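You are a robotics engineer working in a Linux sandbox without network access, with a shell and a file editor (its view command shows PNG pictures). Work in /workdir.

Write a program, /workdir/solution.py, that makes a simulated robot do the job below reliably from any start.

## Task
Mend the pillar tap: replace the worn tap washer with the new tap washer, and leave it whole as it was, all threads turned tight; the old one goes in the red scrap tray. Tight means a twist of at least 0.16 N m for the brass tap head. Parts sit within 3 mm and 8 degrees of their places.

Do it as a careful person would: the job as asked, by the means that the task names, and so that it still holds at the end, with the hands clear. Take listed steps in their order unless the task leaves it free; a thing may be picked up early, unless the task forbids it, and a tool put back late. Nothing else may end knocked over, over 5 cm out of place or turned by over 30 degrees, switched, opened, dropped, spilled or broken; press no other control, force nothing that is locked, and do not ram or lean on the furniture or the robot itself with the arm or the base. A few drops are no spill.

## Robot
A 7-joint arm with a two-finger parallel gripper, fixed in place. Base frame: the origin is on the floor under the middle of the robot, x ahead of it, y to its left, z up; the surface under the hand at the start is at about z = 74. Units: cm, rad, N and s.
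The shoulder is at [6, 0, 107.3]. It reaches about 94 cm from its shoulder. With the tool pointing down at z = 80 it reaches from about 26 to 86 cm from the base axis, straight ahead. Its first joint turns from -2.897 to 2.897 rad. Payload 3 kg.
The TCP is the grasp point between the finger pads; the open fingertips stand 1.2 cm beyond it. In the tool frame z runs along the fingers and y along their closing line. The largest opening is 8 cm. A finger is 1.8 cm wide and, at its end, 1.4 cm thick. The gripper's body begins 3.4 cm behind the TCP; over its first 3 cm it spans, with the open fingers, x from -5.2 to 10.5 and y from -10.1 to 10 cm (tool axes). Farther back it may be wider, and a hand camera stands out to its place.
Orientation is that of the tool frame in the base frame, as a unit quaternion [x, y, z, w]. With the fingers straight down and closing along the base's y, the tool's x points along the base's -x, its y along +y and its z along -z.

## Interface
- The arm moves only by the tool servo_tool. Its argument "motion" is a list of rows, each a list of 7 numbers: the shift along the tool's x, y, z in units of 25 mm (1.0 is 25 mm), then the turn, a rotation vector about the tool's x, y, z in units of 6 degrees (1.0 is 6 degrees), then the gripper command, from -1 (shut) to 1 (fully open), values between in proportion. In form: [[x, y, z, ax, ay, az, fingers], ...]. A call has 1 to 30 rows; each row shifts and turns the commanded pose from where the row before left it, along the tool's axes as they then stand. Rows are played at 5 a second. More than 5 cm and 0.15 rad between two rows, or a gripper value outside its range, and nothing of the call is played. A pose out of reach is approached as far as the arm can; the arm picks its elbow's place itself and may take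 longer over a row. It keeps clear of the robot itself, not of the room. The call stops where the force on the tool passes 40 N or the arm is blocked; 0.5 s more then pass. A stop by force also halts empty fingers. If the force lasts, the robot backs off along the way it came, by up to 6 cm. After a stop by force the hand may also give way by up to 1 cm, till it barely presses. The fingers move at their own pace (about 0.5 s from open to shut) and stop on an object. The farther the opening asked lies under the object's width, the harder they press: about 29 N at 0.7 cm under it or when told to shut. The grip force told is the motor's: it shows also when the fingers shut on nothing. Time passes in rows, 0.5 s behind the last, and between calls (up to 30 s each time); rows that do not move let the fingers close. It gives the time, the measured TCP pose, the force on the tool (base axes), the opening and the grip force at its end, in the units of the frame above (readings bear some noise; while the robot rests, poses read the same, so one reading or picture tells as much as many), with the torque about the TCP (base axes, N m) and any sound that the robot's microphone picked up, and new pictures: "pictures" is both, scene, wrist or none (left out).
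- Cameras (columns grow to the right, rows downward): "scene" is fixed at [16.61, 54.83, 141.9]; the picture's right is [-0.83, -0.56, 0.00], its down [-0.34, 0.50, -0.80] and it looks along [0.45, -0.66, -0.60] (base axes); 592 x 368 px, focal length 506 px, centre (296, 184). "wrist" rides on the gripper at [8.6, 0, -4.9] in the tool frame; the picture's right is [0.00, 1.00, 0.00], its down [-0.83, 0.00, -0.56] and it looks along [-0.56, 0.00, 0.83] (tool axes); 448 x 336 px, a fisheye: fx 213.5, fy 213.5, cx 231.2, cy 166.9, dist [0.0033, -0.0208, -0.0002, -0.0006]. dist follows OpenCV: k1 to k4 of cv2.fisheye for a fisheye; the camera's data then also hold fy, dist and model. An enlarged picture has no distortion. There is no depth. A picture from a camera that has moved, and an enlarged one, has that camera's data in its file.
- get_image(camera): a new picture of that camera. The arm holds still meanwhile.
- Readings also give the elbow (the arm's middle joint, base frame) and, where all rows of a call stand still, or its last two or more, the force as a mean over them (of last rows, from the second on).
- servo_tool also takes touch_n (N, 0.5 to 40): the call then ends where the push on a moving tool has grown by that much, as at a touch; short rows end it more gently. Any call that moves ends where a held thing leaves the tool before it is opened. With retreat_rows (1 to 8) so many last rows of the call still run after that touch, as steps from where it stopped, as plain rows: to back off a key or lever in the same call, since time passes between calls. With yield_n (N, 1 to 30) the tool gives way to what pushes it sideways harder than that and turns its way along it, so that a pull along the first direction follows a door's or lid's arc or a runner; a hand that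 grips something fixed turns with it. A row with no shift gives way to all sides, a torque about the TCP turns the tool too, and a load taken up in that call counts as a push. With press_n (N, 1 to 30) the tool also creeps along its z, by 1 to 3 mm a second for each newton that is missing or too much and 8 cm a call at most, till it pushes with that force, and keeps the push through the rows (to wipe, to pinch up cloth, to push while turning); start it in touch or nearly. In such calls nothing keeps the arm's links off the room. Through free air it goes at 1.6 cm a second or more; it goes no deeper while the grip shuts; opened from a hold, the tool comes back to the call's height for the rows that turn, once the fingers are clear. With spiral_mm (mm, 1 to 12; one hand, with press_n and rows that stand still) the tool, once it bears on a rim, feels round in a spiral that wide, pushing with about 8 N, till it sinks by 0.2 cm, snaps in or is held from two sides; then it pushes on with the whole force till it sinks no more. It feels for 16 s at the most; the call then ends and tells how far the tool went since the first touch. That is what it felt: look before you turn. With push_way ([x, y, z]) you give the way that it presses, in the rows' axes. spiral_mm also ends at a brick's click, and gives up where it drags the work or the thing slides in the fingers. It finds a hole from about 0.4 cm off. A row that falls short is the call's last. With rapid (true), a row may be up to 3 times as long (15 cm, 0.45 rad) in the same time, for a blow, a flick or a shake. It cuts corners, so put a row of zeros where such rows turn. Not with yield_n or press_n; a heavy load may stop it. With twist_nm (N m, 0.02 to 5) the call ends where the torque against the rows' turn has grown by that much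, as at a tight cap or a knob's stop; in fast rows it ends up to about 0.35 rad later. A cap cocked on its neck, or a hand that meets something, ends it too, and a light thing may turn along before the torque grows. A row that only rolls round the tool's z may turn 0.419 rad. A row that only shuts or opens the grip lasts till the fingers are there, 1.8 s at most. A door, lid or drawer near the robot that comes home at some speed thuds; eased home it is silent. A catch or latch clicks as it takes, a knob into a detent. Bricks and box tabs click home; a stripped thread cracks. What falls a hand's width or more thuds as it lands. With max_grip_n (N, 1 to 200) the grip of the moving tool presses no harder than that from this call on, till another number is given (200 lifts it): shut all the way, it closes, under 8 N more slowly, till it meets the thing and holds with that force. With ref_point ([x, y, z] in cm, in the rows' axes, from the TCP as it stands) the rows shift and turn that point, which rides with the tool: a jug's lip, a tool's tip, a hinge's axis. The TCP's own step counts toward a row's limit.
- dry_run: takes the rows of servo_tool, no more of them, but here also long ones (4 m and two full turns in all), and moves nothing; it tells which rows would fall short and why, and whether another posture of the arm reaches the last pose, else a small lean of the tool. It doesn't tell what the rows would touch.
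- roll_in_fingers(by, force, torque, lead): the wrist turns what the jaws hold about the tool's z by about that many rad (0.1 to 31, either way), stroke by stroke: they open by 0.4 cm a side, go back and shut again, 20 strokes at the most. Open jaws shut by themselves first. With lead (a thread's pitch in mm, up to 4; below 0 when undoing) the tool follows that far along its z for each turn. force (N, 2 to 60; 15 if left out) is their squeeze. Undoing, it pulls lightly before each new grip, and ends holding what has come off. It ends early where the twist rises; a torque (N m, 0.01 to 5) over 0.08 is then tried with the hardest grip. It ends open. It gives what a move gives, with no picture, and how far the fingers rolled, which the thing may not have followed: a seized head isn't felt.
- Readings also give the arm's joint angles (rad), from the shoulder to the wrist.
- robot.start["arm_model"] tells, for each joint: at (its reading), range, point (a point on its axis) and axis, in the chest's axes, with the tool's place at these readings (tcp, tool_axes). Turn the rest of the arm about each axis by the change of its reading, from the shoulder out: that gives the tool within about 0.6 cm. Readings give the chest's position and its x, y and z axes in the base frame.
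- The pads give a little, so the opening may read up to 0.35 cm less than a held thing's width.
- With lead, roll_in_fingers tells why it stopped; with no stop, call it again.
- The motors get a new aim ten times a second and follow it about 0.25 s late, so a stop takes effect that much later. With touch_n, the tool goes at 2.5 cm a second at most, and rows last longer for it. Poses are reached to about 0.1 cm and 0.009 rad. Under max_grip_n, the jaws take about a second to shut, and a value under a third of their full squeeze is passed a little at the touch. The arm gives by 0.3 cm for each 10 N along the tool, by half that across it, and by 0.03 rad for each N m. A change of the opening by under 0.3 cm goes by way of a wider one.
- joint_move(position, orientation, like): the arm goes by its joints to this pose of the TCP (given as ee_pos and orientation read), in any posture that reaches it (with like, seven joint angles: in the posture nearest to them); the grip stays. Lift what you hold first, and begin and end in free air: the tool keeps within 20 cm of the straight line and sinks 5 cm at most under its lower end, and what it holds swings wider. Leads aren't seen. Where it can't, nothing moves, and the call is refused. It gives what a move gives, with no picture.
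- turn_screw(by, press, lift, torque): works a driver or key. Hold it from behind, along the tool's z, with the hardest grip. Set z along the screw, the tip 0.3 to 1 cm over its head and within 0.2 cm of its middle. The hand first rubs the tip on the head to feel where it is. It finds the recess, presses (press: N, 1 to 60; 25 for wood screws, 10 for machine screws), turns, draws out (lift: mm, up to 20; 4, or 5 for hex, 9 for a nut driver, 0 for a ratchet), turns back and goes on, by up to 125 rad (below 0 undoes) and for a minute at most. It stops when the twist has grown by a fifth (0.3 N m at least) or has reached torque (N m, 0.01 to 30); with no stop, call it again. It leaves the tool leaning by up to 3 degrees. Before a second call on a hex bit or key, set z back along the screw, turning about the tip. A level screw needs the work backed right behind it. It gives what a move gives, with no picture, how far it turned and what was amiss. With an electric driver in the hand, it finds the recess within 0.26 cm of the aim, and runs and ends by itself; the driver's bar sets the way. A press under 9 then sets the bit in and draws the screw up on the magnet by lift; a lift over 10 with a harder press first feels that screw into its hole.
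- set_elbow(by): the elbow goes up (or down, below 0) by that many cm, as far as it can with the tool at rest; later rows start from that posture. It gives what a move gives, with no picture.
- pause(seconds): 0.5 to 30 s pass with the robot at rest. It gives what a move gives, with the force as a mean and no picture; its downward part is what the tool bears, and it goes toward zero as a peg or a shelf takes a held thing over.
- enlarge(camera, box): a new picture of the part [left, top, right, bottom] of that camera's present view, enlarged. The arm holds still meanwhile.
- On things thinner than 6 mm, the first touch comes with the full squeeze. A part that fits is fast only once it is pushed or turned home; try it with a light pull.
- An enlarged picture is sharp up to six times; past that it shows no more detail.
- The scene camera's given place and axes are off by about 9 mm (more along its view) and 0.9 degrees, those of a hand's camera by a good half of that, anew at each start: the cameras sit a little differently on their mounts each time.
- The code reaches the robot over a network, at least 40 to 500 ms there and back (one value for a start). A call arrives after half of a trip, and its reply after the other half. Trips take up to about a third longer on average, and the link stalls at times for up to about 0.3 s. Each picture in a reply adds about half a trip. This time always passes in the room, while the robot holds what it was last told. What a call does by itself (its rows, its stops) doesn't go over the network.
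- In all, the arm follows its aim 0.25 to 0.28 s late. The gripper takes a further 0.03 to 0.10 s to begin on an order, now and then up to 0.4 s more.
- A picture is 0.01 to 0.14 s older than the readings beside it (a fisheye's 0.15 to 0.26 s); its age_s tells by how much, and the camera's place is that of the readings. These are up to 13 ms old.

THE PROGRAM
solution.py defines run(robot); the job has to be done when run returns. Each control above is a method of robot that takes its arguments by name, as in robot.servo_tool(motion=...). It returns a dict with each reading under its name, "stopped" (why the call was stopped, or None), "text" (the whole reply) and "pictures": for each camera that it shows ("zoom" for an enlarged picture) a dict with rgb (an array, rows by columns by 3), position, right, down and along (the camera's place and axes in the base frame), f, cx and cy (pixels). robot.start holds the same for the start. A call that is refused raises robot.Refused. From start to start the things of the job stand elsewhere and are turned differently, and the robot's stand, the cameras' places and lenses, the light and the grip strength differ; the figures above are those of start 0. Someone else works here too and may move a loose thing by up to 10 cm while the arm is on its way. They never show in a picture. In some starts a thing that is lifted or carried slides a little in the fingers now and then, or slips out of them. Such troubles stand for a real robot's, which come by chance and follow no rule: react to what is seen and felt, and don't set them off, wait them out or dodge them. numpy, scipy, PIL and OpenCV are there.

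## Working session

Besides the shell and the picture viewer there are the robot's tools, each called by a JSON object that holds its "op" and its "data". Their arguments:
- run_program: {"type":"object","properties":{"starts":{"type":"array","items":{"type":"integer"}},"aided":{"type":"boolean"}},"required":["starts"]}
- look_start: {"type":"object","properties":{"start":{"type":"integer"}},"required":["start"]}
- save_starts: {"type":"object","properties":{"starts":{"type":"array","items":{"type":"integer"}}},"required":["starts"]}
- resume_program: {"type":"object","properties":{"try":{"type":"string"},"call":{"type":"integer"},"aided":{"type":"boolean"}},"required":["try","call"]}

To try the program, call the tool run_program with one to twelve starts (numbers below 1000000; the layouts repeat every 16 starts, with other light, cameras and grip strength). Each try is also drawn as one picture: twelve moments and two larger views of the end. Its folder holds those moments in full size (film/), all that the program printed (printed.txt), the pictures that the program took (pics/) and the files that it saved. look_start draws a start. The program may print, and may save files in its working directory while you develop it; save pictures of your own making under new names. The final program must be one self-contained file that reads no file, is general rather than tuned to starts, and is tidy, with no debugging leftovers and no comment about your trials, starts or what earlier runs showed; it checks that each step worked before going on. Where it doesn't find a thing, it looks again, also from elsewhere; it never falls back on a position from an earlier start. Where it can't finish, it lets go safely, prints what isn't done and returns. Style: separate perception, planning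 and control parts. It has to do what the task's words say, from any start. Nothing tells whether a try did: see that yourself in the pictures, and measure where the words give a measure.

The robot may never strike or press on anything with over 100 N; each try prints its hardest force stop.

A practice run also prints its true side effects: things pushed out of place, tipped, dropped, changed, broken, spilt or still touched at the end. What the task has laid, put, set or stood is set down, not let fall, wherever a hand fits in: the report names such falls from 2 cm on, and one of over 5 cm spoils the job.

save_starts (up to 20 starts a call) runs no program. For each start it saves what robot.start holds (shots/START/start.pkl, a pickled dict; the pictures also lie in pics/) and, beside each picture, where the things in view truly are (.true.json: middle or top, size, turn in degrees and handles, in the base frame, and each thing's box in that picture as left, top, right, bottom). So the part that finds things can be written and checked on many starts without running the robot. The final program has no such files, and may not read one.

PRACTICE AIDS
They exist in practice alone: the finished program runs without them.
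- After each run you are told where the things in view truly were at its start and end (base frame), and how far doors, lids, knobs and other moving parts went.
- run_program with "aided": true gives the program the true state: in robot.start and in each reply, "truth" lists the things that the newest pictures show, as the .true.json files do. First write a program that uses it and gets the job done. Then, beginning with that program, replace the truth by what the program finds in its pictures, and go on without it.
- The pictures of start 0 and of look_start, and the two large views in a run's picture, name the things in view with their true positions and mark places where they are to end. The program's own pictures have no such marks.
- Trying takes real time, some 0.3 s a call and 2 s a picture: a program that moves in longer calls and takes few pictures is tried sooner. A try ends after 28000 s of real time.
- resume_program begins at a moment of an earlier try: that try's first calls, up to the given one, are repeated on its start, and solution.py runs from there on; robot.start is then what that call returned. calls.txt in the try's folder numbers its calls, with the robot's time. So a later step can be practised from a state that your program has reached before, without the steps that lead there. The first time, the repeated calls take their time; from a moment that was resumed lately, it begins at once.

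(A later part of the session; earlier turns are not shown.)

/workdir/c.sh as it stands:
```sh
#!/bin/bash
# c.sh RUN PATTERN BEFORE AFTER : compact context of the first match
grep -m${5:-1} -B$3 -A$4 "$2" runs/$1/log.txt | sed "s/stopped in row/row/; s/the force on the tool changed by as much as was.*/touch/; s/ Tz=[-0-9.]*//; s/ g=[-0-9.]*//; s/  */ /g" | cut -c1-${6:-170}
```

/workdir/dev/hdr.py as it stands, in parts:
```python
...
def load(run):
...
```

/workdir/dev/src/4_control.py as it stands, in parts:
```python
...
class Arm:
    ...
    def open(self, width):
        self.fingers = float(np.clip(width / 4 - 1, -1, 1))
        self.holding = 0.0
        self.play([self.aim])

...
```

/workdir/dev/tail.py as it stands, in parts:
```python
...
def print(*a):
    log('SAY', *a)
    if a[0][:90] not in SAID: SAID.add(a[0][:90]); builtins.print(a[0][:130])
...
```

{"op": "run_program", "data": {"starts": [16,17,18,19,20,21,22,23,24,25,26,27], "aided": true}}

```text
start 16: the program ran to its end; ended at 636 s after 447 calls; force stops 1, the hardest at 40 N; side effects: none; picture: runs/028_start16/film.png
truly, at the start (base frame, cm): new tap washer middle [49.8, 14.9, 75.7], turned 68.0 degrees; brass tap head middle [66.8, 9.0, 85.1], turned -90.0 degrees; cross handle middle [66.8, 9.0, 88.2], turned -90.0 degrees; scrap tray top [53.3, 2.9, 74.4], turned -118.0 degrees
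truly, at the end (base frame, cm): brass tap head middle [66.8, 9.0, 85.1], turned -88.0 degrees; cross handle middle [66.8, 9.0, 88.2], turned -90.0 degrees; worn tap washer middle [53.2, 3.0, 76.1], turned -97.0 degrees; scrap tray top [53.3, 2.9, 74.4], turned -118.0 degrees; red scrap tray middle [53.3, 2.9, 74.9], turned -118.0 degrees; trap body middle [68.2, -24.5, 77.6], turned 0.0 degrees; red seal middle [56.8, -25.5, 74.6], turned -90.0 degrees; tap leaflet middle [88.3, 1.7, 87.3], turned -78.0 degrees
While trying to push the handle on: the handle has moved
The tap is mended.

start 17: the program ran to its end; ended at 700 s after 415 calls; force stops 0; side effects: none; picture: runs/028_start17/film.png
truly, at the start (base frame, cm): new tap washer middle [62.8, 23.5, 75.7], turned -51.0 degrees; brass tap head middle [66.8, 14.0, 85.1], turned -90.0 degrees; cross handle middle [66.8, 14.0, 88.2], turned -90.0 degrees; scrap tray top [61.9, -5.3, 74.4], turned -117.0 degrees; red seal middle [56.8, -20.5, 74.6], turned -90.0 degrees; black sealing ring middle [57.8, -30.0, 75.2], turned -90.0 degrees; seal rest middle [57.8, -30.0, 74.5], turned -90.0 degrees; trap body middle [68.2, -19.5, 77.6], turned 0.0 degrees; red scrap tray middle [61.9, -5.3, 74.9], turned -117.0 degrees
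truly, at the end (base frame, cm): brass tap head middle [66.8, 14.0, 85.1], turned -90.0 degrees; cross handle middle [66.8, 14.0, 88.2], turned -90.0 degrees; worn tap washer middle [62.0, -5.3, 76.1], turned -91.0 degrees; scrap tray top [62.0, -5.3, 74.4], turned -117.0 degrees; red scrap tray middle [62.0, -5.3, 74.9], turned -117.0 degrees; trap body middle [68.2, -19.5, 77.6], turned 0.0 degrees; red seal middle [56.8, -20.5, 74.6], turned -90.0 degrees; tap leaflet middle [86.8, 4.2, 87.3], turned -86.0 degrees; black sealing ring middle [57.8, -30.0, 75.2], turned -90.0 degrees; trap bottom middle [67.8, -30.0, 76.6], turned -90.0 degrees; seal rest middle [57.8, -30.0, 74.5], turned -90.0 degrees
The tap is mended.

start 18: the program ran to its end; ended at 1760 s after 1100 calls; force stops 1, the hardest at 40 N; side effects: spare tap handle on the floor; picture: runs/028_start18/film.png
truly, at the start (base frame, cm): new tap washer middle [33.6, 54.4, 75.7], turned -133.0 degrees; brass tap head middle [51.5, 50.1, 85.1], turned -45.0 degrees; cross handle middle [51.5, 50.1, 88.2], turned -45.0 degrees; scrap tray top [57.6, 33.7, 74.4], turned -53.0 degrees
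truly, at the end (base frame, cm): new tap washer middle [33.6, 54.4, 75.7], turned -133.0 degrees; brass tap head middle [51.5, 50.1, 85.1], turned -45.0 degrees; cross handle middle [9.7, -24.0, 1.0], turned -70.0 degrees; scrap tray top [57.6, 33.7, 74.4], turned -53.0 degrees
While trying to take the handle off: the part slipped out of the fingers
While trying to take the handle off: the arm was held up (stopped in row 2: the force on the tool passed its limit at 40 N (the re
While trying to take the handle off: the handle isn't in sight
LLS[0] > MAXCALLS: raise RuntimeError('too many calls')
                            ^^^^^^^^^^^^^^^^^^^^^^^^^^^^^^^^^^^^
RuntimeEr

start 19: the program ran to its end; ended at 686 s after 447 calls; force stops 0; side effects: none; picture: runs/028_start19/film.png
truly, at the start (base frame, cm): new tap washer middle [45.3, 54.3, 75.7], turned 79.0 degrees; brass tap head middle [58.5, 57.1, 85.1], turned -45.0 degrees; cross handle middle [58.5, 57.1, 88.2], turned -45.0 degrees; scrap tray top [53.7, 37.7, 74.4], turned -59.0 degrees; red scrap tray middle [53.7, 37.7, 74.9], turned -59.0 degrees
truly, at the end (base frame, cm): brass tap head middle [58.5, 57.1, 85.1], turned -46.0 degrees; cross handle middle [58.5, 57.1, 88.2], turned -45.0 degrees; worn tap washer middle [53.6, 37.7, 76.1], turned -54.0 degrees; scrap tray top [53.7, 37.7, 74.4], turned -59.0 degrees; red scrap tray middle [53.7, 37.7, 74.9], turned -59.0 degrees; red seal middle [75.9, 25.7, 74.6], turned -45.0 degrees; trap body middle [83.3, 34.5, 77.6], turned 45.0 degrees
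While trying to put the new washer in: the new washer has moved
The tap is mended.

start 20: the program ran to its end; ended at 670 s after 421 calls; force stops 0; side effects: none; picture: runs/028_start20/film.png
truly, at the start (base frame, cm): new tap washer middle [45.9, 43.9, 75.7], turned -61.0 degrees; brass tap head middle [47.9, 53.6, 85.1], turned -45.0 degrees; cross handle middle [47.9, 53.6, 88.2], turned -45.0 degrees; scrap tray top [61.6, 43.3, 74.4], turned -49.0 degrees; red scrap tray middle [61.6, 43.3, 74.9], turned -49.0 degrees; tap leaflet middle [57.9, 74.1, 87.3], turned -40.0 degrees
truly, at the end (base frame, cm): brass tap head middle [47.9, 53.6, 85.1], turned -45.0 degrees; cross handle middle [47.9, 53.6, 88.2], turned -135.0 degrees; worn tap washer middle [61.4, 43.4, 76.1], turned 31.0 degrees; scrap tray top [61.7, 43.3, 74.4], turned -49.0 degrees; red scrap tray middle [61.7, 43.3, 74.9], turned -49.0 degrees; trap body middle [72.6, 30.9, 77.6], turned 45.0 degrees; red seal middle [65.3, 22.1, 74.6], turned -45.0 degrees; tap leaflet middle [57.9, 74.1, 87.3], turned -40.0 degrees; trap bottom middle [79.8, 23.2, 76.6], turned -45.0 degrees; black sealing ring middle [72.7, 16.1, 75.2], turned -45.0 degrees; seal rest middle [72.7, 16.1, 74.5], turned -45.0 degrees
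While trying to push the handle on: the handle has moved
The tap is mended.

start 21: the program ran to its end; ended at 539 s after 408 calls; force stops 0; side effects: none; picture: runs/028_start21/film.png
truly, at the start (base frame, cm): new tap washer middle [77.5, 23.4, 75.7], turned -39.0 degrees; brass tap head middle [66.8, 34.0, 85.1], turned -90.0 degrees; cross handle middle [66.8, 34.0, 88.2], turned -90.0 degrees; scrap tray top [47.5, 28.6, 74.4], turned 103.0 degrees; black sealing ring middle [57.8, -10.0, 75.2], turned -90.0 degrees; seal rest middle [57.8, -10.0, 74.5], turned -90.0 degrees; red seal middle [56.8, -0.5, 74.6], turned -90.0 degrees; trap bottom middle [67.8, -10.0, 76.6], turned -90.0 degrees; trap body middle [68.2, 0.5, 77.6], turned 0.0 degrees
truly, at the end (base frame, cm): brass tap head middle [66.8, 34.0, 85.1], turned -89.0 degrees; cross handle middle [66.8, 34.0, 88.2], turned -90.0 degrees; worn tap washer middle [47.5, 28.7, 76.1], turned -87.0 degrees; scrap tray top [47.5, 28.6, 74.4], turned 103.0 degrees; red scrap tray middle [47.5, 28.6, 74.9], turned 103.0 degrees; red seal middle [56.8, -0.5, 74.6], turned -90.0 degrees; trap body middle [68.2, 0.5, 77.6], turned 0.0 degrees
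The tap is mended.

start 22: the program ran to its end; ended at 620 s after 442 calls; force stops 0; side effects: none; picture: runs/028_start22/film.png
truly, at the start (base frame, cm): new tap washer middle [38.4, 61.8, 75.7], turned -128.0 degrees; brass tap head middle [47.9, 67.7, 85.1], turned -45.0 degrees; cross handle middle [47.9, 67.7, 88.2], turned -45.0 degrees; scrap tray top [44.2, 47.5, 74.4], turned -23.0 degrees
truly, at the end (base frame, cm): brass tap head middle [47.9, 67.7, 85.1], turned -105.0 degrees; cross handle middle [47.9, 67.7, 88.2], turned -45.0 degrees; worn tap washer middle [44.1, 47.6, 76.1], turned -47.0 degrees; scrap tray top [44.3, 47.4, 74.4], turned -23.0 degrees; red scrap tray middle [44.3, 47.4, 74.9], turned -23.0 degrees; red seal middle [65.3, 36.3, 74.6], turned -45.0 degrees; trap body middle [72.6, 45.1, 77.6], turned 45.0 degrees
While trying to push the handle on: the part slipped out of the fingers
The tap is mended.

start 23: the program ran to its end; ended at 585 s after 414 calls; force stops 0; side effects: none; picture: runs/028_start23/film.png
truly, at the start (base frame, cm): new tap washer middle [53.0, 17.7, 75.7], turned -16.0 degrees; brass tap head middle [66.8, 9.0, 85.1], turned -90.0 degrees; cross handle middle [66.8, 9.0, 88.2], turned -90.0 degrees; scrap tray top [49.8, 1.2, 74.4], turned -117.0 degrees
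truly, at the end (base frame, cm): brass tap head middle [66.8, 9.0, 85.1], turned -89.0 degrees; cross handle middle [66.8, 9.0, 88.2], turned -90.0 degrees; worn tap washer middle [49.8, 1.3, 76.1], turned -99.0 degrees; scrap tray top [49.8, 1.2, 74.4], turned -117.0 degrees; red scrap tray middle [49.8, 1.2, 74.9], turned -117.0 degrees; red seal middle [56.8, -25.5, 74.6], turned -90.0 degrees; trap body middle [68.2, -24.5, 77.6], turned 0.0 degrees
The tap is mended.

start 24: the program ran to its end; ended at 731 s after 447 calls; force stops 0; side effects: none; picture: runs/028_start24/film.png
truly, at the start (base frame, cm): new tap washer middle [41.3, 54.6, 75.7], turned 171.0 degrees; brass tap head middle [51.5, 50.1, 85.1], turned -45.0 degrees; cross handle middle [51.5, 50.1, 88.2], turned -45.0 degrees; scrap tray top [49.2, 35.3, 74.4], turned -40.0 degrees; red scrap tray middle [49.2, 35.3, 74.9], turned -40.0 degrees
truly, at the end (base frame, cm): brass tap head middle [51.5, 50.1, 85.1], turned -44.0 degrees; cross handle middle [51.5, 50.1, 88.2], turned -45.0 degrees; worn tap washer middle [49.1, 35.3, 76.1], turned -53.0 degrees; scrap tray top [49.2, 35.3, 74.4], turned -40.0 degrees; red scrap tray middle [49.2, 35.3, 74.9], turned -40.0 degrees; tap leaflet middle [64.1, 60.4, 87.3], turned -50.0 degrees; trap body middle [76.2, 27.4, 77.6], turned 45.0 degrees; red seal middle [68.8, 18.6, 74.6], turned -45.0 degrees
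While trying to take the head out: the part slid in the fingers
While trying to push the handle on: the part slipped out of the fingers
The tap is mended.

start 25: the program ran to its end; ended at 633 s after 422 calls; force stops 0; side effects: none; picture: runs/028_start25/film.png
truly, at the start (base frame, cm): new tap washer middle [27.9, 49.4, 75.7], turned 52.0 degrees; brass tap head middle [47.9, 53.6, 85.1], turned -45.0 degrees; cross handle middle [47.9, 53.6, 88.2], turned -45.0 degrees; scrap tray top [47.5, 36.7, 74.4], turned -63.0 degrees
truly, at the end (base frame, cm): brass tap head middle [47.9, 53.6, 85.1], turned -44.0 degrees; cross handle middle [47.9, 53.6, 88.2], turned -45.0 degrees; worn tap washer middle [47.5, 36.8, 76.1], turned -67.0 degrees; scrap tray top [47.5, 36.6, 74.4], turned -63.0 degrees; red scrap tray middle [47.5, 36.6, 74.9], turned -63.0 degrees; trap body middle [72.6, 30.9, 77.6], turned 45.0 degrees; red seal middle [65.3, 22.1, 74.6], turned -45.0 degrees; tap leaflet middle [70.3, 65.0, 87.3], turned -43.0 degrees
The tap is mended.

start 26: the program ran to its end; ended at 659 s after 419 calls; force stops 0; side effects: none; picture: runs/028_start26/film.png
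truly, at the start (base frame, cm): new tap washer middle [34.7, 62.3, 75.7], turned -127.0 degrees; brass tap head middle [51.5, 57.1, 85.1], turned -45.0 degrees; cross handle middle [51.5, 57.1, 88.2], turned -45.0 degrees; scrap tray top [54.0, 39.6, 74.4], turned -64.0 degrees
truly, at the end (base frame, cm): brass tap head middle [51.5, 57.1, 85.1], turned -44.0 degrees; cross handle middle [51.5, 57.1, 88.2], turned -45.0 degrees; worn tap washer middle [53.9, 39.7, 76.1], turned -56.0 degrees; scrap tray top [54.1, 39.7, 74.4], turned -64.0 degrees; red scrap tray middle [54.1, 39.7, 74.9], turned -64.0 degrees; trap body middle [76.2, 34.5, 77.6], turned 45.0 degrees; red seal middle [68.8, 25.7, 74.6], turned -45.0 degrees; tap leaflet middle [64.6, 73.1, 87.3], turned -51.0 degrees; black sealing ring middle [76.2, 19.7, 75.2], turned -45.0 degrees; seal rest middle [76.2, 19.7, 74.5], turned -45.0 degrees; trap bottom middle [83.3, 26.7, 76.6], turned -45.0 degrees
The tap is mended.

start 27: the program ran to its end; ended at 540 s after 421 calls; force stops 0; side effects: none; picture: runs/028_start27/film.png
truly, at the start (base frame, cm): new tap washer middle [25.8, 68.1, 75.7], turned 27.0 degrees; brass tap head middle [47.9, 60.7, 85.1], turned -45.0 degrees; cross handle middle [47.9, 60.7, 88.2], turned -45.0 degrees; scrap tray top [54.4, 40.1, 74.4], turned -54.0 degrees; red scrap tray middle [54.4, 40.1, 74.9], turned -54.0 degrees
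truly, at the end (base frame, cm): brass tap head middle [47.9, 60.7, 85.1], turned -45.0 degrees; cross handle middle [47.9, 60.7, 88.2], turned -45.0 degrees; worn tap washer middle [54.5, 40.2, 76.1], turned -58.0 degrees; scrap tray top [54.4, 40.2, 74.4], turned -54.0 degrees; red scrap tray middle [54.4, 40.2, 74.9], turned -54.0 degrees; trap body middle [72.6, 38.0, 77.6], turned 45.0 degrees; red seal middle [65.3, 29.2, 74.6], turned -45.0 degrees; black sealing ring middle [72.7, 23.2, 75.2], turned -45.0 degrees; seal rest middle [72.7, 23.2, 74.5], turned -45.0 degrees; trap bottom middle [79.8, 30.3, 76.6], turned -45.0 degrees
The tap is mended.
```

```bash
cd /workdir; bash c.sh 028_start18 'slipped' 12 30; echo; bash c.sh 028_start16 'passed its limit' 6 8; grep -n -i 'limit' runs/028_start16/log.txt | cut -c1-250
```

```text
 67 n=1 p=[51.49 50.1 92.63] a=[89.6 -0. -0.3] F=[0.5, 0.2, 0.3] w=8.02 
 68 n=1 p=[51.49 50.1 92.64] a=[89.6 -0. -0.3] F=[-0.8, 0.2, -0.5] w=4.39 
 69 n=3 p=[51.47 50.06 91.16] a=[89.6 -0. -0.3] F=[0.1, -0.4, -0.3] w=4.39 
 70 n=6 {'touch_n': 5} p=[51.49 50.12 88.9 ] a=[89.6 -0. -0.3] F=[-0.5, 0.7, -0.3] w=4.39 
 71 n=1 p=[51.49 50.12 88.93] a=[89.6 -0. -0.3] F=[-1.0, -0.7, 0.1] w=4.39 
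 72 n=1 p=[51.6 50.06 88.84] a=[90.2 -0.2 0.2] F=[-0.1, 1.0, -0.8] w=4.39 
 73 n=1 p=[51.49 50.14 88.83] a=[90.2 -0.2 0.2] F=[0.0, 0.5, 0.6] w=4.39 
 74 n=3 {'max_grip_n': 60} p=[51.47 50.07 88.85] a=[90.2 0.2 -0.1] F=[0.2, -0.2, -0.9] w=3.02 
 75 n=5 p=[51.42 50.12 90.27] a=[90.2 0.2 -0.1] F=[0.5, 0.8, -1.5] w=3.02 heard: pop
 76 n=2 p=[51.4 50.1 91.73] a=[90.2 0.2 -0.1] F=[0.2, -0.3, -0.4] w=3.02 
 77 dry every row is in reach
 78 n=7 p=[39.46 40.1 91.78] a=[60.6 0.2 -0.3] F=[0.1, -0.1, -0.7] w=0.01 heard: thud
SAY While trying to take the handle off: the part slipped out of the fingers
STEP take the handle off POINT call=78 t=97.3
 79 n=11 p=[39.45 40.12 91.77] a=[60.5 0.3 -0.2] F=[-0.4, 0.2, 0.0] w=0.01 row 1: the held thing left the tool; the commanded pose is heard: thud
 80 n=11 p=[37.53 40.55 91.78] a=[-14.8 -0.2 0.1] F=[-0.1, -0.6, -0.2] w=0.01 
 81 n=2 p=[37.57 40.59 87.03] a=[-14.6 -0.2 0.1] F=[0.7, 0.2, 0.1] w=0.01 
 82 n=1 p=[37.55 40.58 87.03] a=[-14.6 -0.2 0.1] F=[0.1, 0.6, -0.1] w=8.0 
 84 n=6 p=[24.5 22.05 86.97] a=[-21.3 -0.1 0.1] F=[0.1, -0.2, -1.3] w=8.0 
 87 n=1 p=[24.55 22.06 89.05] a=[-21.3 0. 0.1] F=[0.5, -0.4, -1.0] w=8.0 
 88 n=21 p=[27.06 19.05 88.97] a=[129.1 -0.2 0.2] F=[-0.5, -0.2, -0.3] w=8.0 
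ESTs handle at call 90 None match=0.48 3.3s
 91 n=12 p=[61.58 41.12 89.04] a=[151.9 0.1 -0. ] F=[-0.5, -0.2, -0.3] w=8.0 
 92 n=1 p=[61.6 41.15 87.06] a=[151.8 -0. -0.1] F=[-0.3, -0.1, 0.1] w=8.0 
 95 n=13 p=[58.96 40.43 87.03] a=[61.7 -0.3 -0.2] F=[-0.2, 0.0, -0.3] w=8.0 
ESTs handle at call 97 None match=0.04 3.4s
 98 n=1 p=[58.96 40.4 88.99] a=[61.8 -0.4 -0.1] F=[-0.3, -0.4, -0.4] w=8.0 
 99 n=12 p=[31.05 20.08 89.02] a=[32.9 -0.3 0.2] F=[-0.3, -0.6, -0.1] w=8.0 
 102 n=1 p=[31.03 20.1 90.47] a=[32.8 -0.3 0. ] F=[0.4, 0.5, 0.7] w=8.0 
 103 n=21 p=[33.08 20.29 90.52] a=[183. 0. -0.1] F=[-0.1, 0.2, 0.2] w=8.0 
 104 n=1 p=[33.01 20.38 86.99] a=[182.9 0. 0. ] F=[0.5, -1.4, -0.6] w=8.0 
ESTs handle at call 106 None match=0.53 2.7s
 107 n=3 p=[33.07 20.33 96.91] a=[182.9 0. -0.1] F=[0.0, -0.3, 0.0] w=8.0 
 108 n=13 p=[79.22 32.35 97.01] a=[201. 0.2 -0.1] F=[-0.7, 0.4, -0.2] w=8.0 
 111 n=1 p=[79.08 32.29 98.07] a=[201. 0.2 0. ] F=[-0.1, 0.3, -0.2] w=8.0 
 112 n=13 p=[79.63 30.56 98.11] a=[110.9 -0.1 -0.3] F=[0.6, -0.5, -0.5] w=8.0 
ESTs handle at call 114 None match=0.00 0.5s
 115 n=2 p=[79.56 30.62 99.52] a=[111. -0.1 -0.3] F=[-1.0, -0.4, 0.7] w=8.0 
 116 n=13 p=[64.41 25.08 99.53] a=[19.5 -0.3 0.2] F=[0.1, -0.1, -0.7] w=8.0 
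 118 n=5 p=[75.88 38.27 99.65] a=[25.7 -0.3 -0.2] F=[-0.4, -0.1, 0.6] w=8.0 
 119 n=3 p=[75.91 38.26 90.74] a=[25.8 -0.2 -0.1] F=[0.2, -1.0, 1.6] w=8.0 
 122 n=13 p=[75.05 40.1 90.66] a=[-64.3 -0.1 0.2] F=[-1.1, -0.4, -0.5] w=8.0 
 123 n=3 p=[75.22 40.08 80.62] a=[-64.2 -0.1 0.1] F=[0.6, 0.1, 0.1] w=8.0 

 298 n=5 p=[ 62.76 -10.91 90.2 ] a=[19.6 -0.2 0.2] F=[-0.5, 0.5, -2.5] w=2.94 
 299 n=14 p=[66.91 9. 90.15] a=[120.9 -0.2 -0.4] F=[0.4, 0.2, -1.8] w=2.94 
GRIP tap head at call 301 shift=[-0. -0. 0.02] swing=[-0. 0. 0.] new err=[-0.09 0.1 0.04] tilt=0.5/1 dyaw=-0.2 old err=[-0.09 0.1 0.07] tilt=0.5/1 dyaw=-0.2 match=0.94 1.
 302 n=5 p=[66.86 8.98 88.21] a=[120.8 -0.1 -0.4] F=[0.1, 0.8, -1.7] w=2.94 
 303 n=1 p=[66.89 9.06 88.26] a=[121.3 0.1 0.1] F=[0.2, -0.7, -2.6] w=2.94 
 304 n=1 p=[66.81 9.1 88.12] a=[121.3 0.1 -0.1] F=[-0.6, -0.5, -1.5] w=2.94 
 305 n=25 {'press_n': 4, 'yield_n': 1} p=[66.76 9.09 85.76] a=[121.3 -0.2 0.4] F=[-0.1, -0.3, -2.9] w=2.94 row 16: the force on the tool passed its limit at 40 N (the
 306 n=1 p=[66.75 9.08 85.88] a=[121.3 -0.1 0.3] F=[0.0, 0.4, 0.4] w=4.36 
 307 n=1 p=[66.83 9.02 85.84] a=[121.3 -0.2 0.4] F=[0.3, -0.5, 0.1] w=4.36 
 308 n=1 p=[66.83 9.03 85.86] a=[121.3 -0.1 0.3] F=[-0.3, 0.3, -0.5] w=4.36 
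 309 n=1 p=[66.82 9.03 85.87] a=[121.3 0.3 0.1] F=[0.6, -0.7, -0.4] w=4.36 
 310 n=1 p=[66.82 9.04 85.76] a=[121.3 0.1 -0.3] F=[0.5, -0.1, -0.1] w=4.36 
 311 n=3 {'max_grip_n': 60} p=[66.82 8.96 85.79] a=[121.3 0.1 -0.2] F=[-2.1, -1.9, -0.5] w=2.96 
 312 n=21 {'twist_nm': 0.1} p=[66.78 9.05 85.67] a=[-58.6 0.1 -0.2] F=[-8.1, -1.3, 0.8] w=2.96 
 313 n=1 p=[66.78 9.05 85.68] a=[-58.6 0.1 -0.2] F=[-1.1, 0.8, -0.4] w=4.35 
243:  305 n=25 {'press_n': 4, 'yield_n': 1} p=[66.76  9.09 85.76] a=[121.3  -0.2   0.4] F=[-0.1, -0.3, -2.9] Tz=0.01 w=2.94 g=42.9 stopped in row 16: the force on the tool passed its limit at 40 N (the
```

View /workdir/runs/028_start18/film.png

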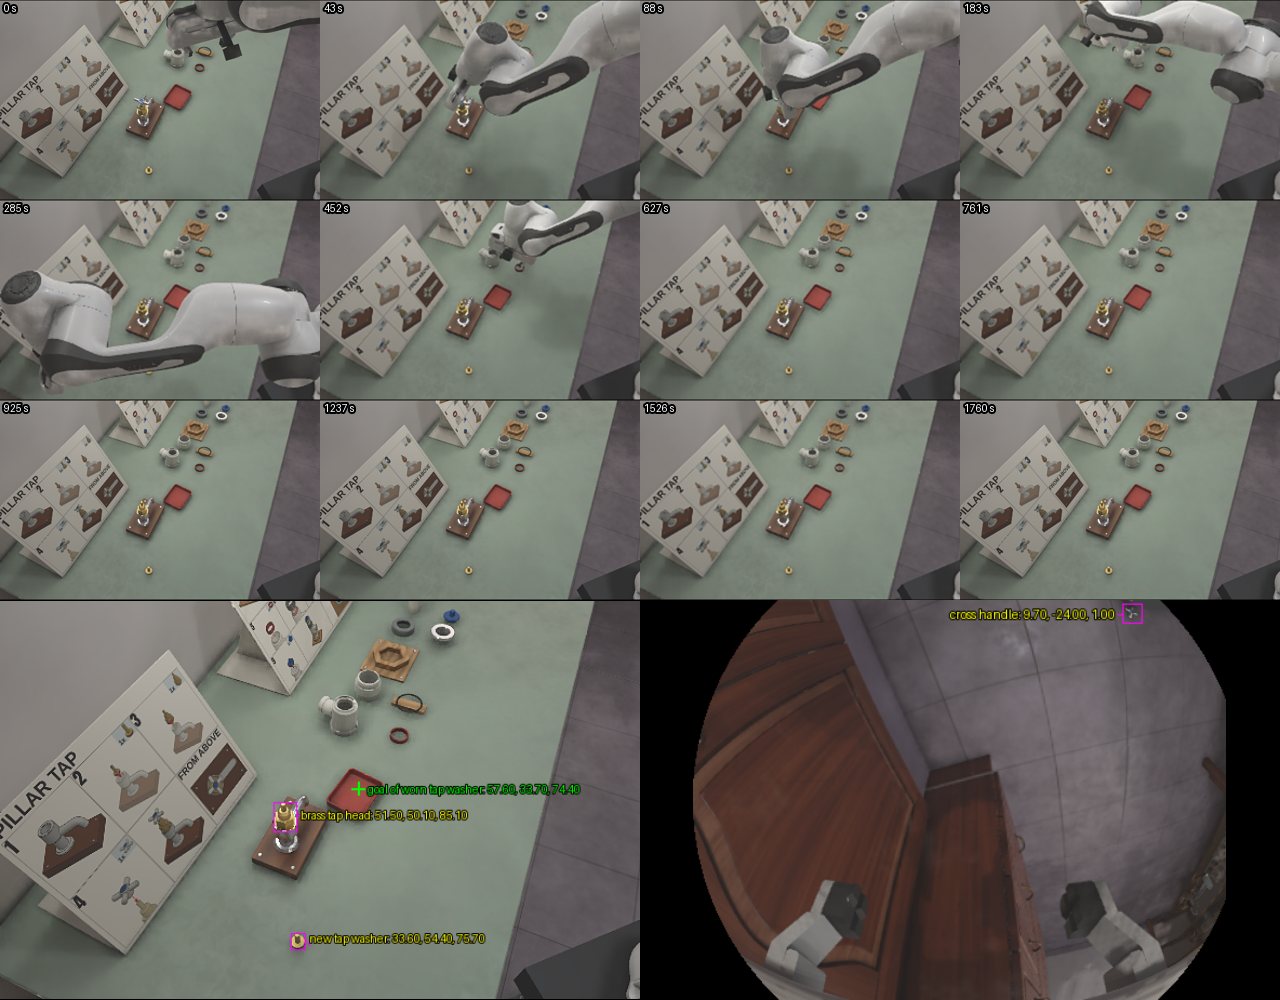

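```bash
cd /workdir && grep -n -A7 '^  122 ' runs/028_start18/log.txt | cut -c1-420; grep -c 'held up' runs/028_start18/log.txt; grep 'SAY\|STEP' runs/028_start18/log.txt | cut -c1-330 | head -12; grep -n 'stopped' runs/028_start18/log.txt | cut -c1-260 | head; ls runs/028_start18/film; python - <<'E'
import pickle
s=pickle.load(open('/workdir/shots/2/start.pkl','rb')); print(s['arm_model']); print([k for k in s])
E
```

```text
82:  122 n=13  p=[75.05 40.1  90.66] a=[-64.3  -0.1   0.2] F=[-1.1, -0.4, -0.5] Tz=-0.01 w=8.0 g=0.2 
83-  123 n=3  p=[75.22 40.08 80.62] a=[-64.2  -0.1   0.1] F=[0.6, 0.1, 0.1] Tz=0.02 w=8.0 g=0.0 
84-ESTs handle at call 125 None  match=0.33 2.8s
85-  126 n=3  p=[75.1  40.03 92.52] a=[-64.2  -0.1   0.1] F=[-0.1, -0.8, -1.7] Tz=0.02 w=8.0 g=0.0 
86-  127 n=16  p=[80.31 27.2  92.67] a=[48.5 -0.2  0.2] F=[0.3, 0.4, 0.2] Tz=0.0 w=8.0 g=0.0 
87-  130 n=2  p=[80.17 27.21 98.71] a=[48.2 -0.2  0.2] F=[0.5, -0.3, -0.2] Tz=0.0 w=8.0 g=0.0 
88-  131 n=21  p=[79.99 28.02 98.54] a=[198.4   0.2  -0.1] F=[-0.7, 0.5, 0.2] Tz=-0.03 w=8.0 g=0.1 
89-  132 n=2  p=[79.97 28.17 92.57] a=[198.2   0.1  -0.1] F=[0.1, 0.7, 0.8] Tz=0.03 w=8.0 g=0.0 
1
STEP take the handle off POINT call=57 t=65.0
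SAY While trying to take the handle off: the part slipped out of the fingers
STEP take the handle off POINT call=78 t=97.3
SAY While trying to take the handle off: the arm was held up (stopped in row 2: the force on the tool passed its limit at 40 N (the readings are from after the stop); the commanded pose is now the measured one)
STEP take the handle off POINT call=194 t=328.9
SAY While trying to take the handle off: the handle isn't in sight
STEP take the handle off POINT call=439 t=711.8
SAY While trying to take the handle off: the handle isn't in sight
STEP take the handle off POINT call=602 t=970.6
SAY While trying to take the handle off: the handle isn't in sight
STEP take the handle off POINT call=796 t=1282.0
SAY While trying to take the handle off: the handle isn't in sight
55:  79 n=11  p=[39.45 40.12 91.77] a=[60.5  0.3 -0.2] F=[-0.4, 0.2, 0.0] Tz=-0.01 w=0.01 g=26.0 stopped in row 1: the held thing left the tool; the commanded pose is  heard: thud
129:  194 n=2  p=[47.56 48.8  87.6 ] a=[84.7 -0.1 -0.6] F=[-0.9, -0.9, 2.7] Tz=-0.03 w=7.99 g=0.1 stopped in row 2: the force on the tool passed its limit at 40 N (the 
130:SAY While trying to take the handle off: the arm was held up (stopped in row 2: the force on the tool passed its limit at 40 N (the readings are from after the stop); the commanded pose is now the measured one)
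00_0s.png
01_43s.png
02_88s.png
03_183s.png
04_285s.png
05_452s.png
06_627s.png
07_761s.png
08_925s.png
09_1237s.png
10_1526s.png
11_1760s.png
{'at': [1.08839, -0.08343, 0.02705, 2.10644, 0.00244, 1.11841, 1.11422], 'range': [[-2.86234, 2.86234], [-1.72788, 1.72788], [-2.86234, 2.86234], [0.10472, 3.03687], [-2.86234, 2.86234], [-0.57596, 3.12414], [-3.64774, 2.07694]], 'point': [[6.0, 0.0, 0.0], [6.0, 0.0, 0.0], [4.78, -2.33, 31.49], [8.39, 5.05, 32.18], [25.19, 39.3, 22.82], [25.19, 39.3, 22.82], [29.07, 47.2, 12.12]], 'axis': [[0.0, 0.0, 1.0], [-0.8859, 0.4639, 0.0], [-0.0387, -0.0738, 0.9965], [-0.8981, 0.4398, -0.0023], [0.3965, 0.8074, -0.4369], [-0.8976, 0.4408, -0.0001], [0.0001, 0.0001, -1.0]], 'slides': [False, False, False, False, False, False, False], 'tcp': [29.07, 47.2, 2.12], 'tool_axes': [[-1.0, 0.0, -0.0001], [0.0, 1.0, 0.0001], [0.0001, 0.0001, -1.0]]}
['stopped', 'text', 't', 'ee_pos', 'orientation', 'force', 'wrist_torque', 'width', 'finger_force', 'joint angles', 'elbow', 'chest position', 'chest axes', 'pictures', 'arm_model']
```

```bash
cd /workdir && for s in 16 19 20 22 24; do echo == $s; grep -v '^  ' runs/028_start$s/log.txt | grep -B2 -A5 'SAY While' | cut -c1-190; done
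```

```text
== 16
STEP push the handle on POINT call=374 t=531.1
ESTt handle at call 381 [58.79 25.05 74.02] err=[ 0.    0.05 -0.03] tilt=0.7/0 dyaw=0.4 match=0.95 0.2s
SAY While trying to push the handle on: the handle has moved
STEP push the handle on POINT call=387 t=549.8
ESTt handle at call 395 None  match=0.00 0.5s
ESTs handle at call 395 None  match=0.33 3.1s
ESTs handle at call 402 [53.54 26.81 74.  ] err=[ 0.05  0.11 -0.05] tilt=0.8/0 dyaw=0.1 match=0.91 3.3s
GRIP handle at call 423 shift=[-0.   -0.   -0.03] swing=[ 0.  0. -0.] new err=[ 0.05  0.02 -0.03] tilt=0.5/0 dyaw=-0.1 old err=[ 0.05  0.02 -0.06] tilt=0.5/0 dyaw=-0.1 match=0.81 0.6s
== 19
STEP put the new washer in POINT call=220 t=329.6
ESTt new washer at call 226 [45.25 54.35 74.  ] err=[-0.05  0.04  0.  ] tilt=0.3/0 dyaw=-0.5 match=0.95 0.3s
SAY While trying to put the new washer in: the new washer has moved
STEP put the new washer in POINT call=232 t=347.1
ESTt new washer at call 240 None  match=0.00 0.0s
ESTs new washer at call 240 None  match=0.00 0.7s
ESTs new washer at call 248 [46.87 59.99 73.96] err=[-0.04  0.08 -0.04] tilt=0.5/0 dyaw=-6.7 match=0.94 2.9s
GRIP new washer at call 270 shift=[-0.    0.   -0.04] swing=[-0. -0. -0.] new err=[ 0.02  0.06 -0.08] tilt=0.3/0 dyaw=-4.7 old err=[ 0.02  0.06 -0.11] tilt=0.3/0 dyaw=-4.7 match=0.91 0.4s
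== 20
STEP push the handle on POINT call=349 t=556.0
ESTt handle at call 356 [33.73 45.54 74.08] err=[-0.06 -0.05  0.03] tilt=1.1/0 dyaw=-0.7 match=0.93 0.3s
SAY While trying to push the handle on: the handle has moved
STEP push the handle on POINT call=362 t=574.2
ESTt handle at call 370 None  match=0.00 0.1s
ESTs handle at call 370 None  match=0.00 1.1s
ESTs handle at call 378 [40.71 44.14 74.08] err=[-0.08 -0.05  0.03] tilt=1.1/0 dyaw=-0.1 match=0.90 2.4s
GRIP handle at call 398 shift=[-0.    0.    0.04] swing=[ 0.  0. -0.] new err=[0.02 0.06 0.05] tilt=0.5/1 dyaw=0.3 old err=[0.02 0.05 0.09] tilt=0.5/1 dyaw=0.3 match=0.82 0.6s
== 22
STEP push the handle on POINT call=364 t=515.3
ESTt handle at call 371 [28.01 55.78 74.03] err=[ 0.02 -0.02 -0.02] tilt=0.8/0 dyaw=0.4 match=0.95 0.4s
SAY While trying to push the handle on: the part slipped out of the fingers
STEP push the handle on POINT call=388 t=544.7
ESTs handle at call 398 [28.19 55.67 74.02] err=[ 0.09 -0.01 -0.03] tilt=0.9/0 dyaw=-0.1 match=0.91 3.0s
GRIP handle at call 419 shift=[ 0.   -0.    0.07] swing=[-0.  0.  0.] new err=[ 0.03 -0.04 -0.  ] tilt=0.3/0 dyaw=-0.4 old err=[ 0.03 -0.04  0.07] tilt=0.3/0 dyaw=-0.4 match=0.68 0.7s
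ESTt handle at call 432 [47.97 67.7  87.28] err=[0.09 0.02 0.03] tilt=2.0/0 dyaw=-0.2 match=0.93 0.6s
STEP see that the worn washer is still in the tray POINT call=432 t=605.1
== 24
STEP take the head out POINT call=95 t=135.7
ESTt tap head at call 102 [51.55 50.1  82.06] err=[ 0.05 -0.02  0.06] tilt=0.4/0 dyaw=1.3 match=0.97 0.6s
SAY While trying to take the head out: the part slid in the fingers
STEP take the head out POINT call=161 t=258.3
GRIP tap head at call 164 shift=[ 0.   -0.    1.33] swing=[-0. -0. -0.] new err=[ 0.11 -0.02  0.03] tilt=0.1/0 dyaw=-1.3 old err=[ 0.11 -0.03  1.35] tilt=0.1/0 dyaw=-1.3 match=0.94 1.1s
GRIP tap head at call 171 shift=[-0.   -0.   -0.06] swing=[-0. -0. -0.] new err=[ 0.01 -0.15  0.11] tilt=0.1/0 dyaw=-1.4 old err=[ 0.01 -0.15  0.05] tilt=0.1/0 dyaw=-1.4 match=0.90 0.9s
ESTt tap head at call 185 [27.67 56.4  74.03] err=[ 0.08 -0.01  0.03] tilt=0.2/0 dyaw=0.4 match=0.98 0.5s
STEP put the worn washer in the scrap tray POINT call=185 t=295.8
--
STEP push the handle on POINT call=371 t=607.2
ESTt handle at call 378 [35.62 44.05 73.98] err=[ 0.13  0.06 -0.07] tilt=0.9/0 dyaw=-0.1 match=0.93 0.3s
SAY While trying to push the handle on: the part slipped out of the fingers
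STEP push the handle on POINT call=392 t=641.0
ESTs handle at call 402 [35.57 43.79 74.02] err=[ 0.07  0.02 -0.03] tilt=1.4/0 dyaw=-0.2 match=0.90 2.7s
GRIP handle at call 422 shift=[-0.   -0.    0.01] swing=[ 0.  0. -0.] new err=[0.03 0.04 0.01] tilt=0.2/0 dyaw=-0.2 old err=[0.03 0.04 0.02] tilt=0.2/0 dyaw=-0.2 match=0.76 0.6s
ESTt handle at call 437 [51.58 49.91 87.29] err=[ 0.08 -0.11  0.03] tilt=4.7/0 dyaw=-3.0 match=0.84 0.8s
STEP see that the worn washer is still in the tray POINT call=437 t=712.7
```

```bash
cd /workdir; python - <<'E'
import pickle,numpy as np,glob
for i in range(16):
    s=pickle.load(open(f'/workdir/shots/{i}/start.pkl','rb')); print(i,s['chest position'],s['chest axes'][0],s['arm_model']['point'][1],s['ee_pos'])
E
sed -n '/^  107 /,/^  119 /p' runs/028_start18/log.txt | cut -c1-120; grep -v '^  ' runs/028_start22/log.txt | grep 'head' | cut -c1-170
```

```text
0 [0.02, 0.02, 107.31] [1.0, 0.0004, 0.0] [6.0, 0.0, 0.0] [41.45, -6.66, 109.14]
1 [-0.0, 0.0, 107.31] [1.0, 0.0, 0.0] [6.0, 0.0, 0.0] [32.39, 45.65, 106.51]
2 [-0.02, -0.02, 107.31] [1.0, 0.0, 0.0] [6.0, 0.0, 0.0] [29.07, 47.21, 109.43]
3 [0.01, 0.0, 107.29] [1.0, 0.0, 0.0] [6.0, 0.0, 0.0] [34.83, 36.92, 108.63]
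4 [-0.0, 0.0, 107.29] [1.0, 0.0, 0.0] [6.0, 0.0, 0.0] [41.68, 20.48, 105.84]
5 [0.0, -0.01, 107.29] [1.0, 0.0004, 0.0] [6.0, 0.0, 0.0] [16.29, 39.25, 115.55]
6 [0.01, 0.0, 107.3] [1.0, 0.0, 0.0] [6.0, 0.0, 0.0] [43.58, 32.59, 107.61]
7 [0.0, 0.0, 107.3] [1.0, 0.0004, 0.0] [6.0, 0.0, 0.0] [43.91, 16.34, 106.68]
8 [0.0, 0.0, 107.3] [1.0, 0.0, 0.0] [6.0, 0.0, 0.0] [40.74, 10.54, 107.39]
9 [-0.0, -0.0, 107.3] [1.0, 0.0, 0.0] [6.0, 0.0, 0.0] [42.49, 23.43, 108.5]
10 [0.02, -0.01, 107.31] [1.0, 0.0, 0.0] [6.0, 0.0, 0.0] [41.65, 5.51, 111.41]
11 [0.0, 0.02, 107.31] [1.0, 0.0, 0.0] [6.0, 0.0, 0.0] [21.69, 40.64, 113.4]
12 [0.0, 0.0, 107.29] [1.0, 0.0, 0.0] [6.0, 0.0, 0.0] [51.54, 7.82, 114.9]
13 [-0.01, -0.01, 107.29] [1.0, 0.0, 0.0] [6.0, 0.0, 0.0] [39.59, 28.02, 107.91]
14 [0.0, 0.01, 107.31] [1.0, 0.0, 0.0] [6.0, 0.0, 0.0] [49.97, 22.89, 108.35]
15 [0.0, -0.0, 107.31] [1.0, 0.0, 0.0] [6.0, 0.0, 0.0] [8.32, 48.07, 112.41]
  107 n=3  p=[33.07 20.33 96.91] a=[182.9   0.   -0.1] F=[0.0, -0.3, 0.0] Tz=0.02 w=8.0 g=0.1 
  108 n=13  p=[79.22 32.35 97.01] a=[201.    0.2  -0.1] F=[-0.7, 0.4, -0.2] Tz=-0.01 w=8.0 g=0.0 
  111 n=1  p=[79.08 32.29 98.07] a=[201.    0.2   0. ] F=[-0.1, 0.3, -0.2] Tz=0.01 w=8.0 g=0.1 
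  112 n=13  p=[79.63 30.56 98.11] a=[110.9  -0.1  -0.3] F=[0.6, -0.5, -0.5] Tz=0.02 w=8.0 g=0.1 
ESTs handle at call 114 None  match=0.00 0.5s
  115 n=2  p=[79.56 30.62 99.52] a=[111.   -0.1  -0.3] F=[-1.0, -0.4, 0.7] Tz=0.0 w=8.0 g=0.0 
  116 n=13  p=[64.41 25.08 99.53] a=[19.5 -0.3  0.2] F=[0.1, -0.1, -0.7] Tz=-0.03 w=8.0 g=0.1 
  118 n=5  p=[75.88 38.27 99.65] a=[25.7 -0.3 -0.2] F=[-0.4, -0.1, 0.6] Tz=0.0 w=8.0 g=0.0 
  119 n=3  p=[75.91 38.26 90.74] a=[25.8 -0.2 -0.1] F=[0.2, -1.0, 1.6] Tz=-0.01 w=8.0 g=0.1 
STEP take the head out POINT call=87 t=104.7
ESTt tap head at call 94 [47.99 67.74 82.07] err=[0.1  0.04 0.07] tilt=0.1/0 dyaw=0.3 match=0.97 0.6s
GRIP tap head at call 159 shift=[ 0.   -0.   -0.08] swing=[-0. -0.  0.] new err=[0.02 0.02 0.09] tilt=0.3/0 dyaw=0.0 old err=[0.02 0.02 0.01] tilt=0.3/0 dyaw=0.0 match=0.
ESTt tap head at call 173 [28.02 69.82 74.06] err=[0.03 0.01 0.06] tilt=0.2/0 dyaw=-0.7 match=0.97 0.4s
STEP screw the head in tight POINT call=252 t=342.6
ESTt tap head at call 259 None  match=0.00 0.0s
ESTs tap head at call 259 None  match=0.00 0.9s
ESTs tap head at call 267 [22.48 63.85 74.04] err=[0.07 0.03 0.04] tilt=0.5/0 dyaw=0.1 match=0.97 3.3s
GRIP tap head at call 295 shift=[ 0.   -0.   -0.08] swing=[-0.  0.  0.] new err=[-0.03  0.04  0.13] tilt=0.2/0 dyaw=0.5 old err=[-0.04  0.04  0.05] tilt=0.2/0 dyaw=0.5 ma
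ESTt tap head at call 364 [47.99 67.72 82.09] err=[0.09 0.02 0.09] tilt=0.2/0 dyaw=0.4 match=0.97 0.5s
```

```bash
cd /workdir && wc -l dev/src/* && cat build.sh
```

```text
  252 dev/src/1_geometry.py
  402 dev/src/2_perception.py
  321 dev/src/3_planning.py
  128 dev/src/4_control.py
  518 dev/src/5_job.py
 1621 total
#!/bin/bash
# build.sh            final file;   build.sh dev [EXTRA.py|-] [RUN CALL]   with logging, an experiment and a saved state
cd /workdir; cat dev/src/[1-5]_*.py > solution.py
if [ "$1" = dev ]; then
  cat dev/tail.py >> solution.py
  [ -n "$2" ] && [ "$2" != - ] && cat $2 >> solution.py
  [ -n "$3" ] && python - "$3" "$4" >> solution.py <<'P'
import sys,pickle,base64
s=[p for p in pickle.load(open(f'runs/{sys.argv[1]}/points.pkl','rb')) if p['call']==int(sys.argv[2])][-1]
print('STATE =',repr(base64.b64encode(pickle.dumps(s)).decode()))
P
fi
python -c "import solution" ; rm -f log.txt; rm -rf __pycache__
```

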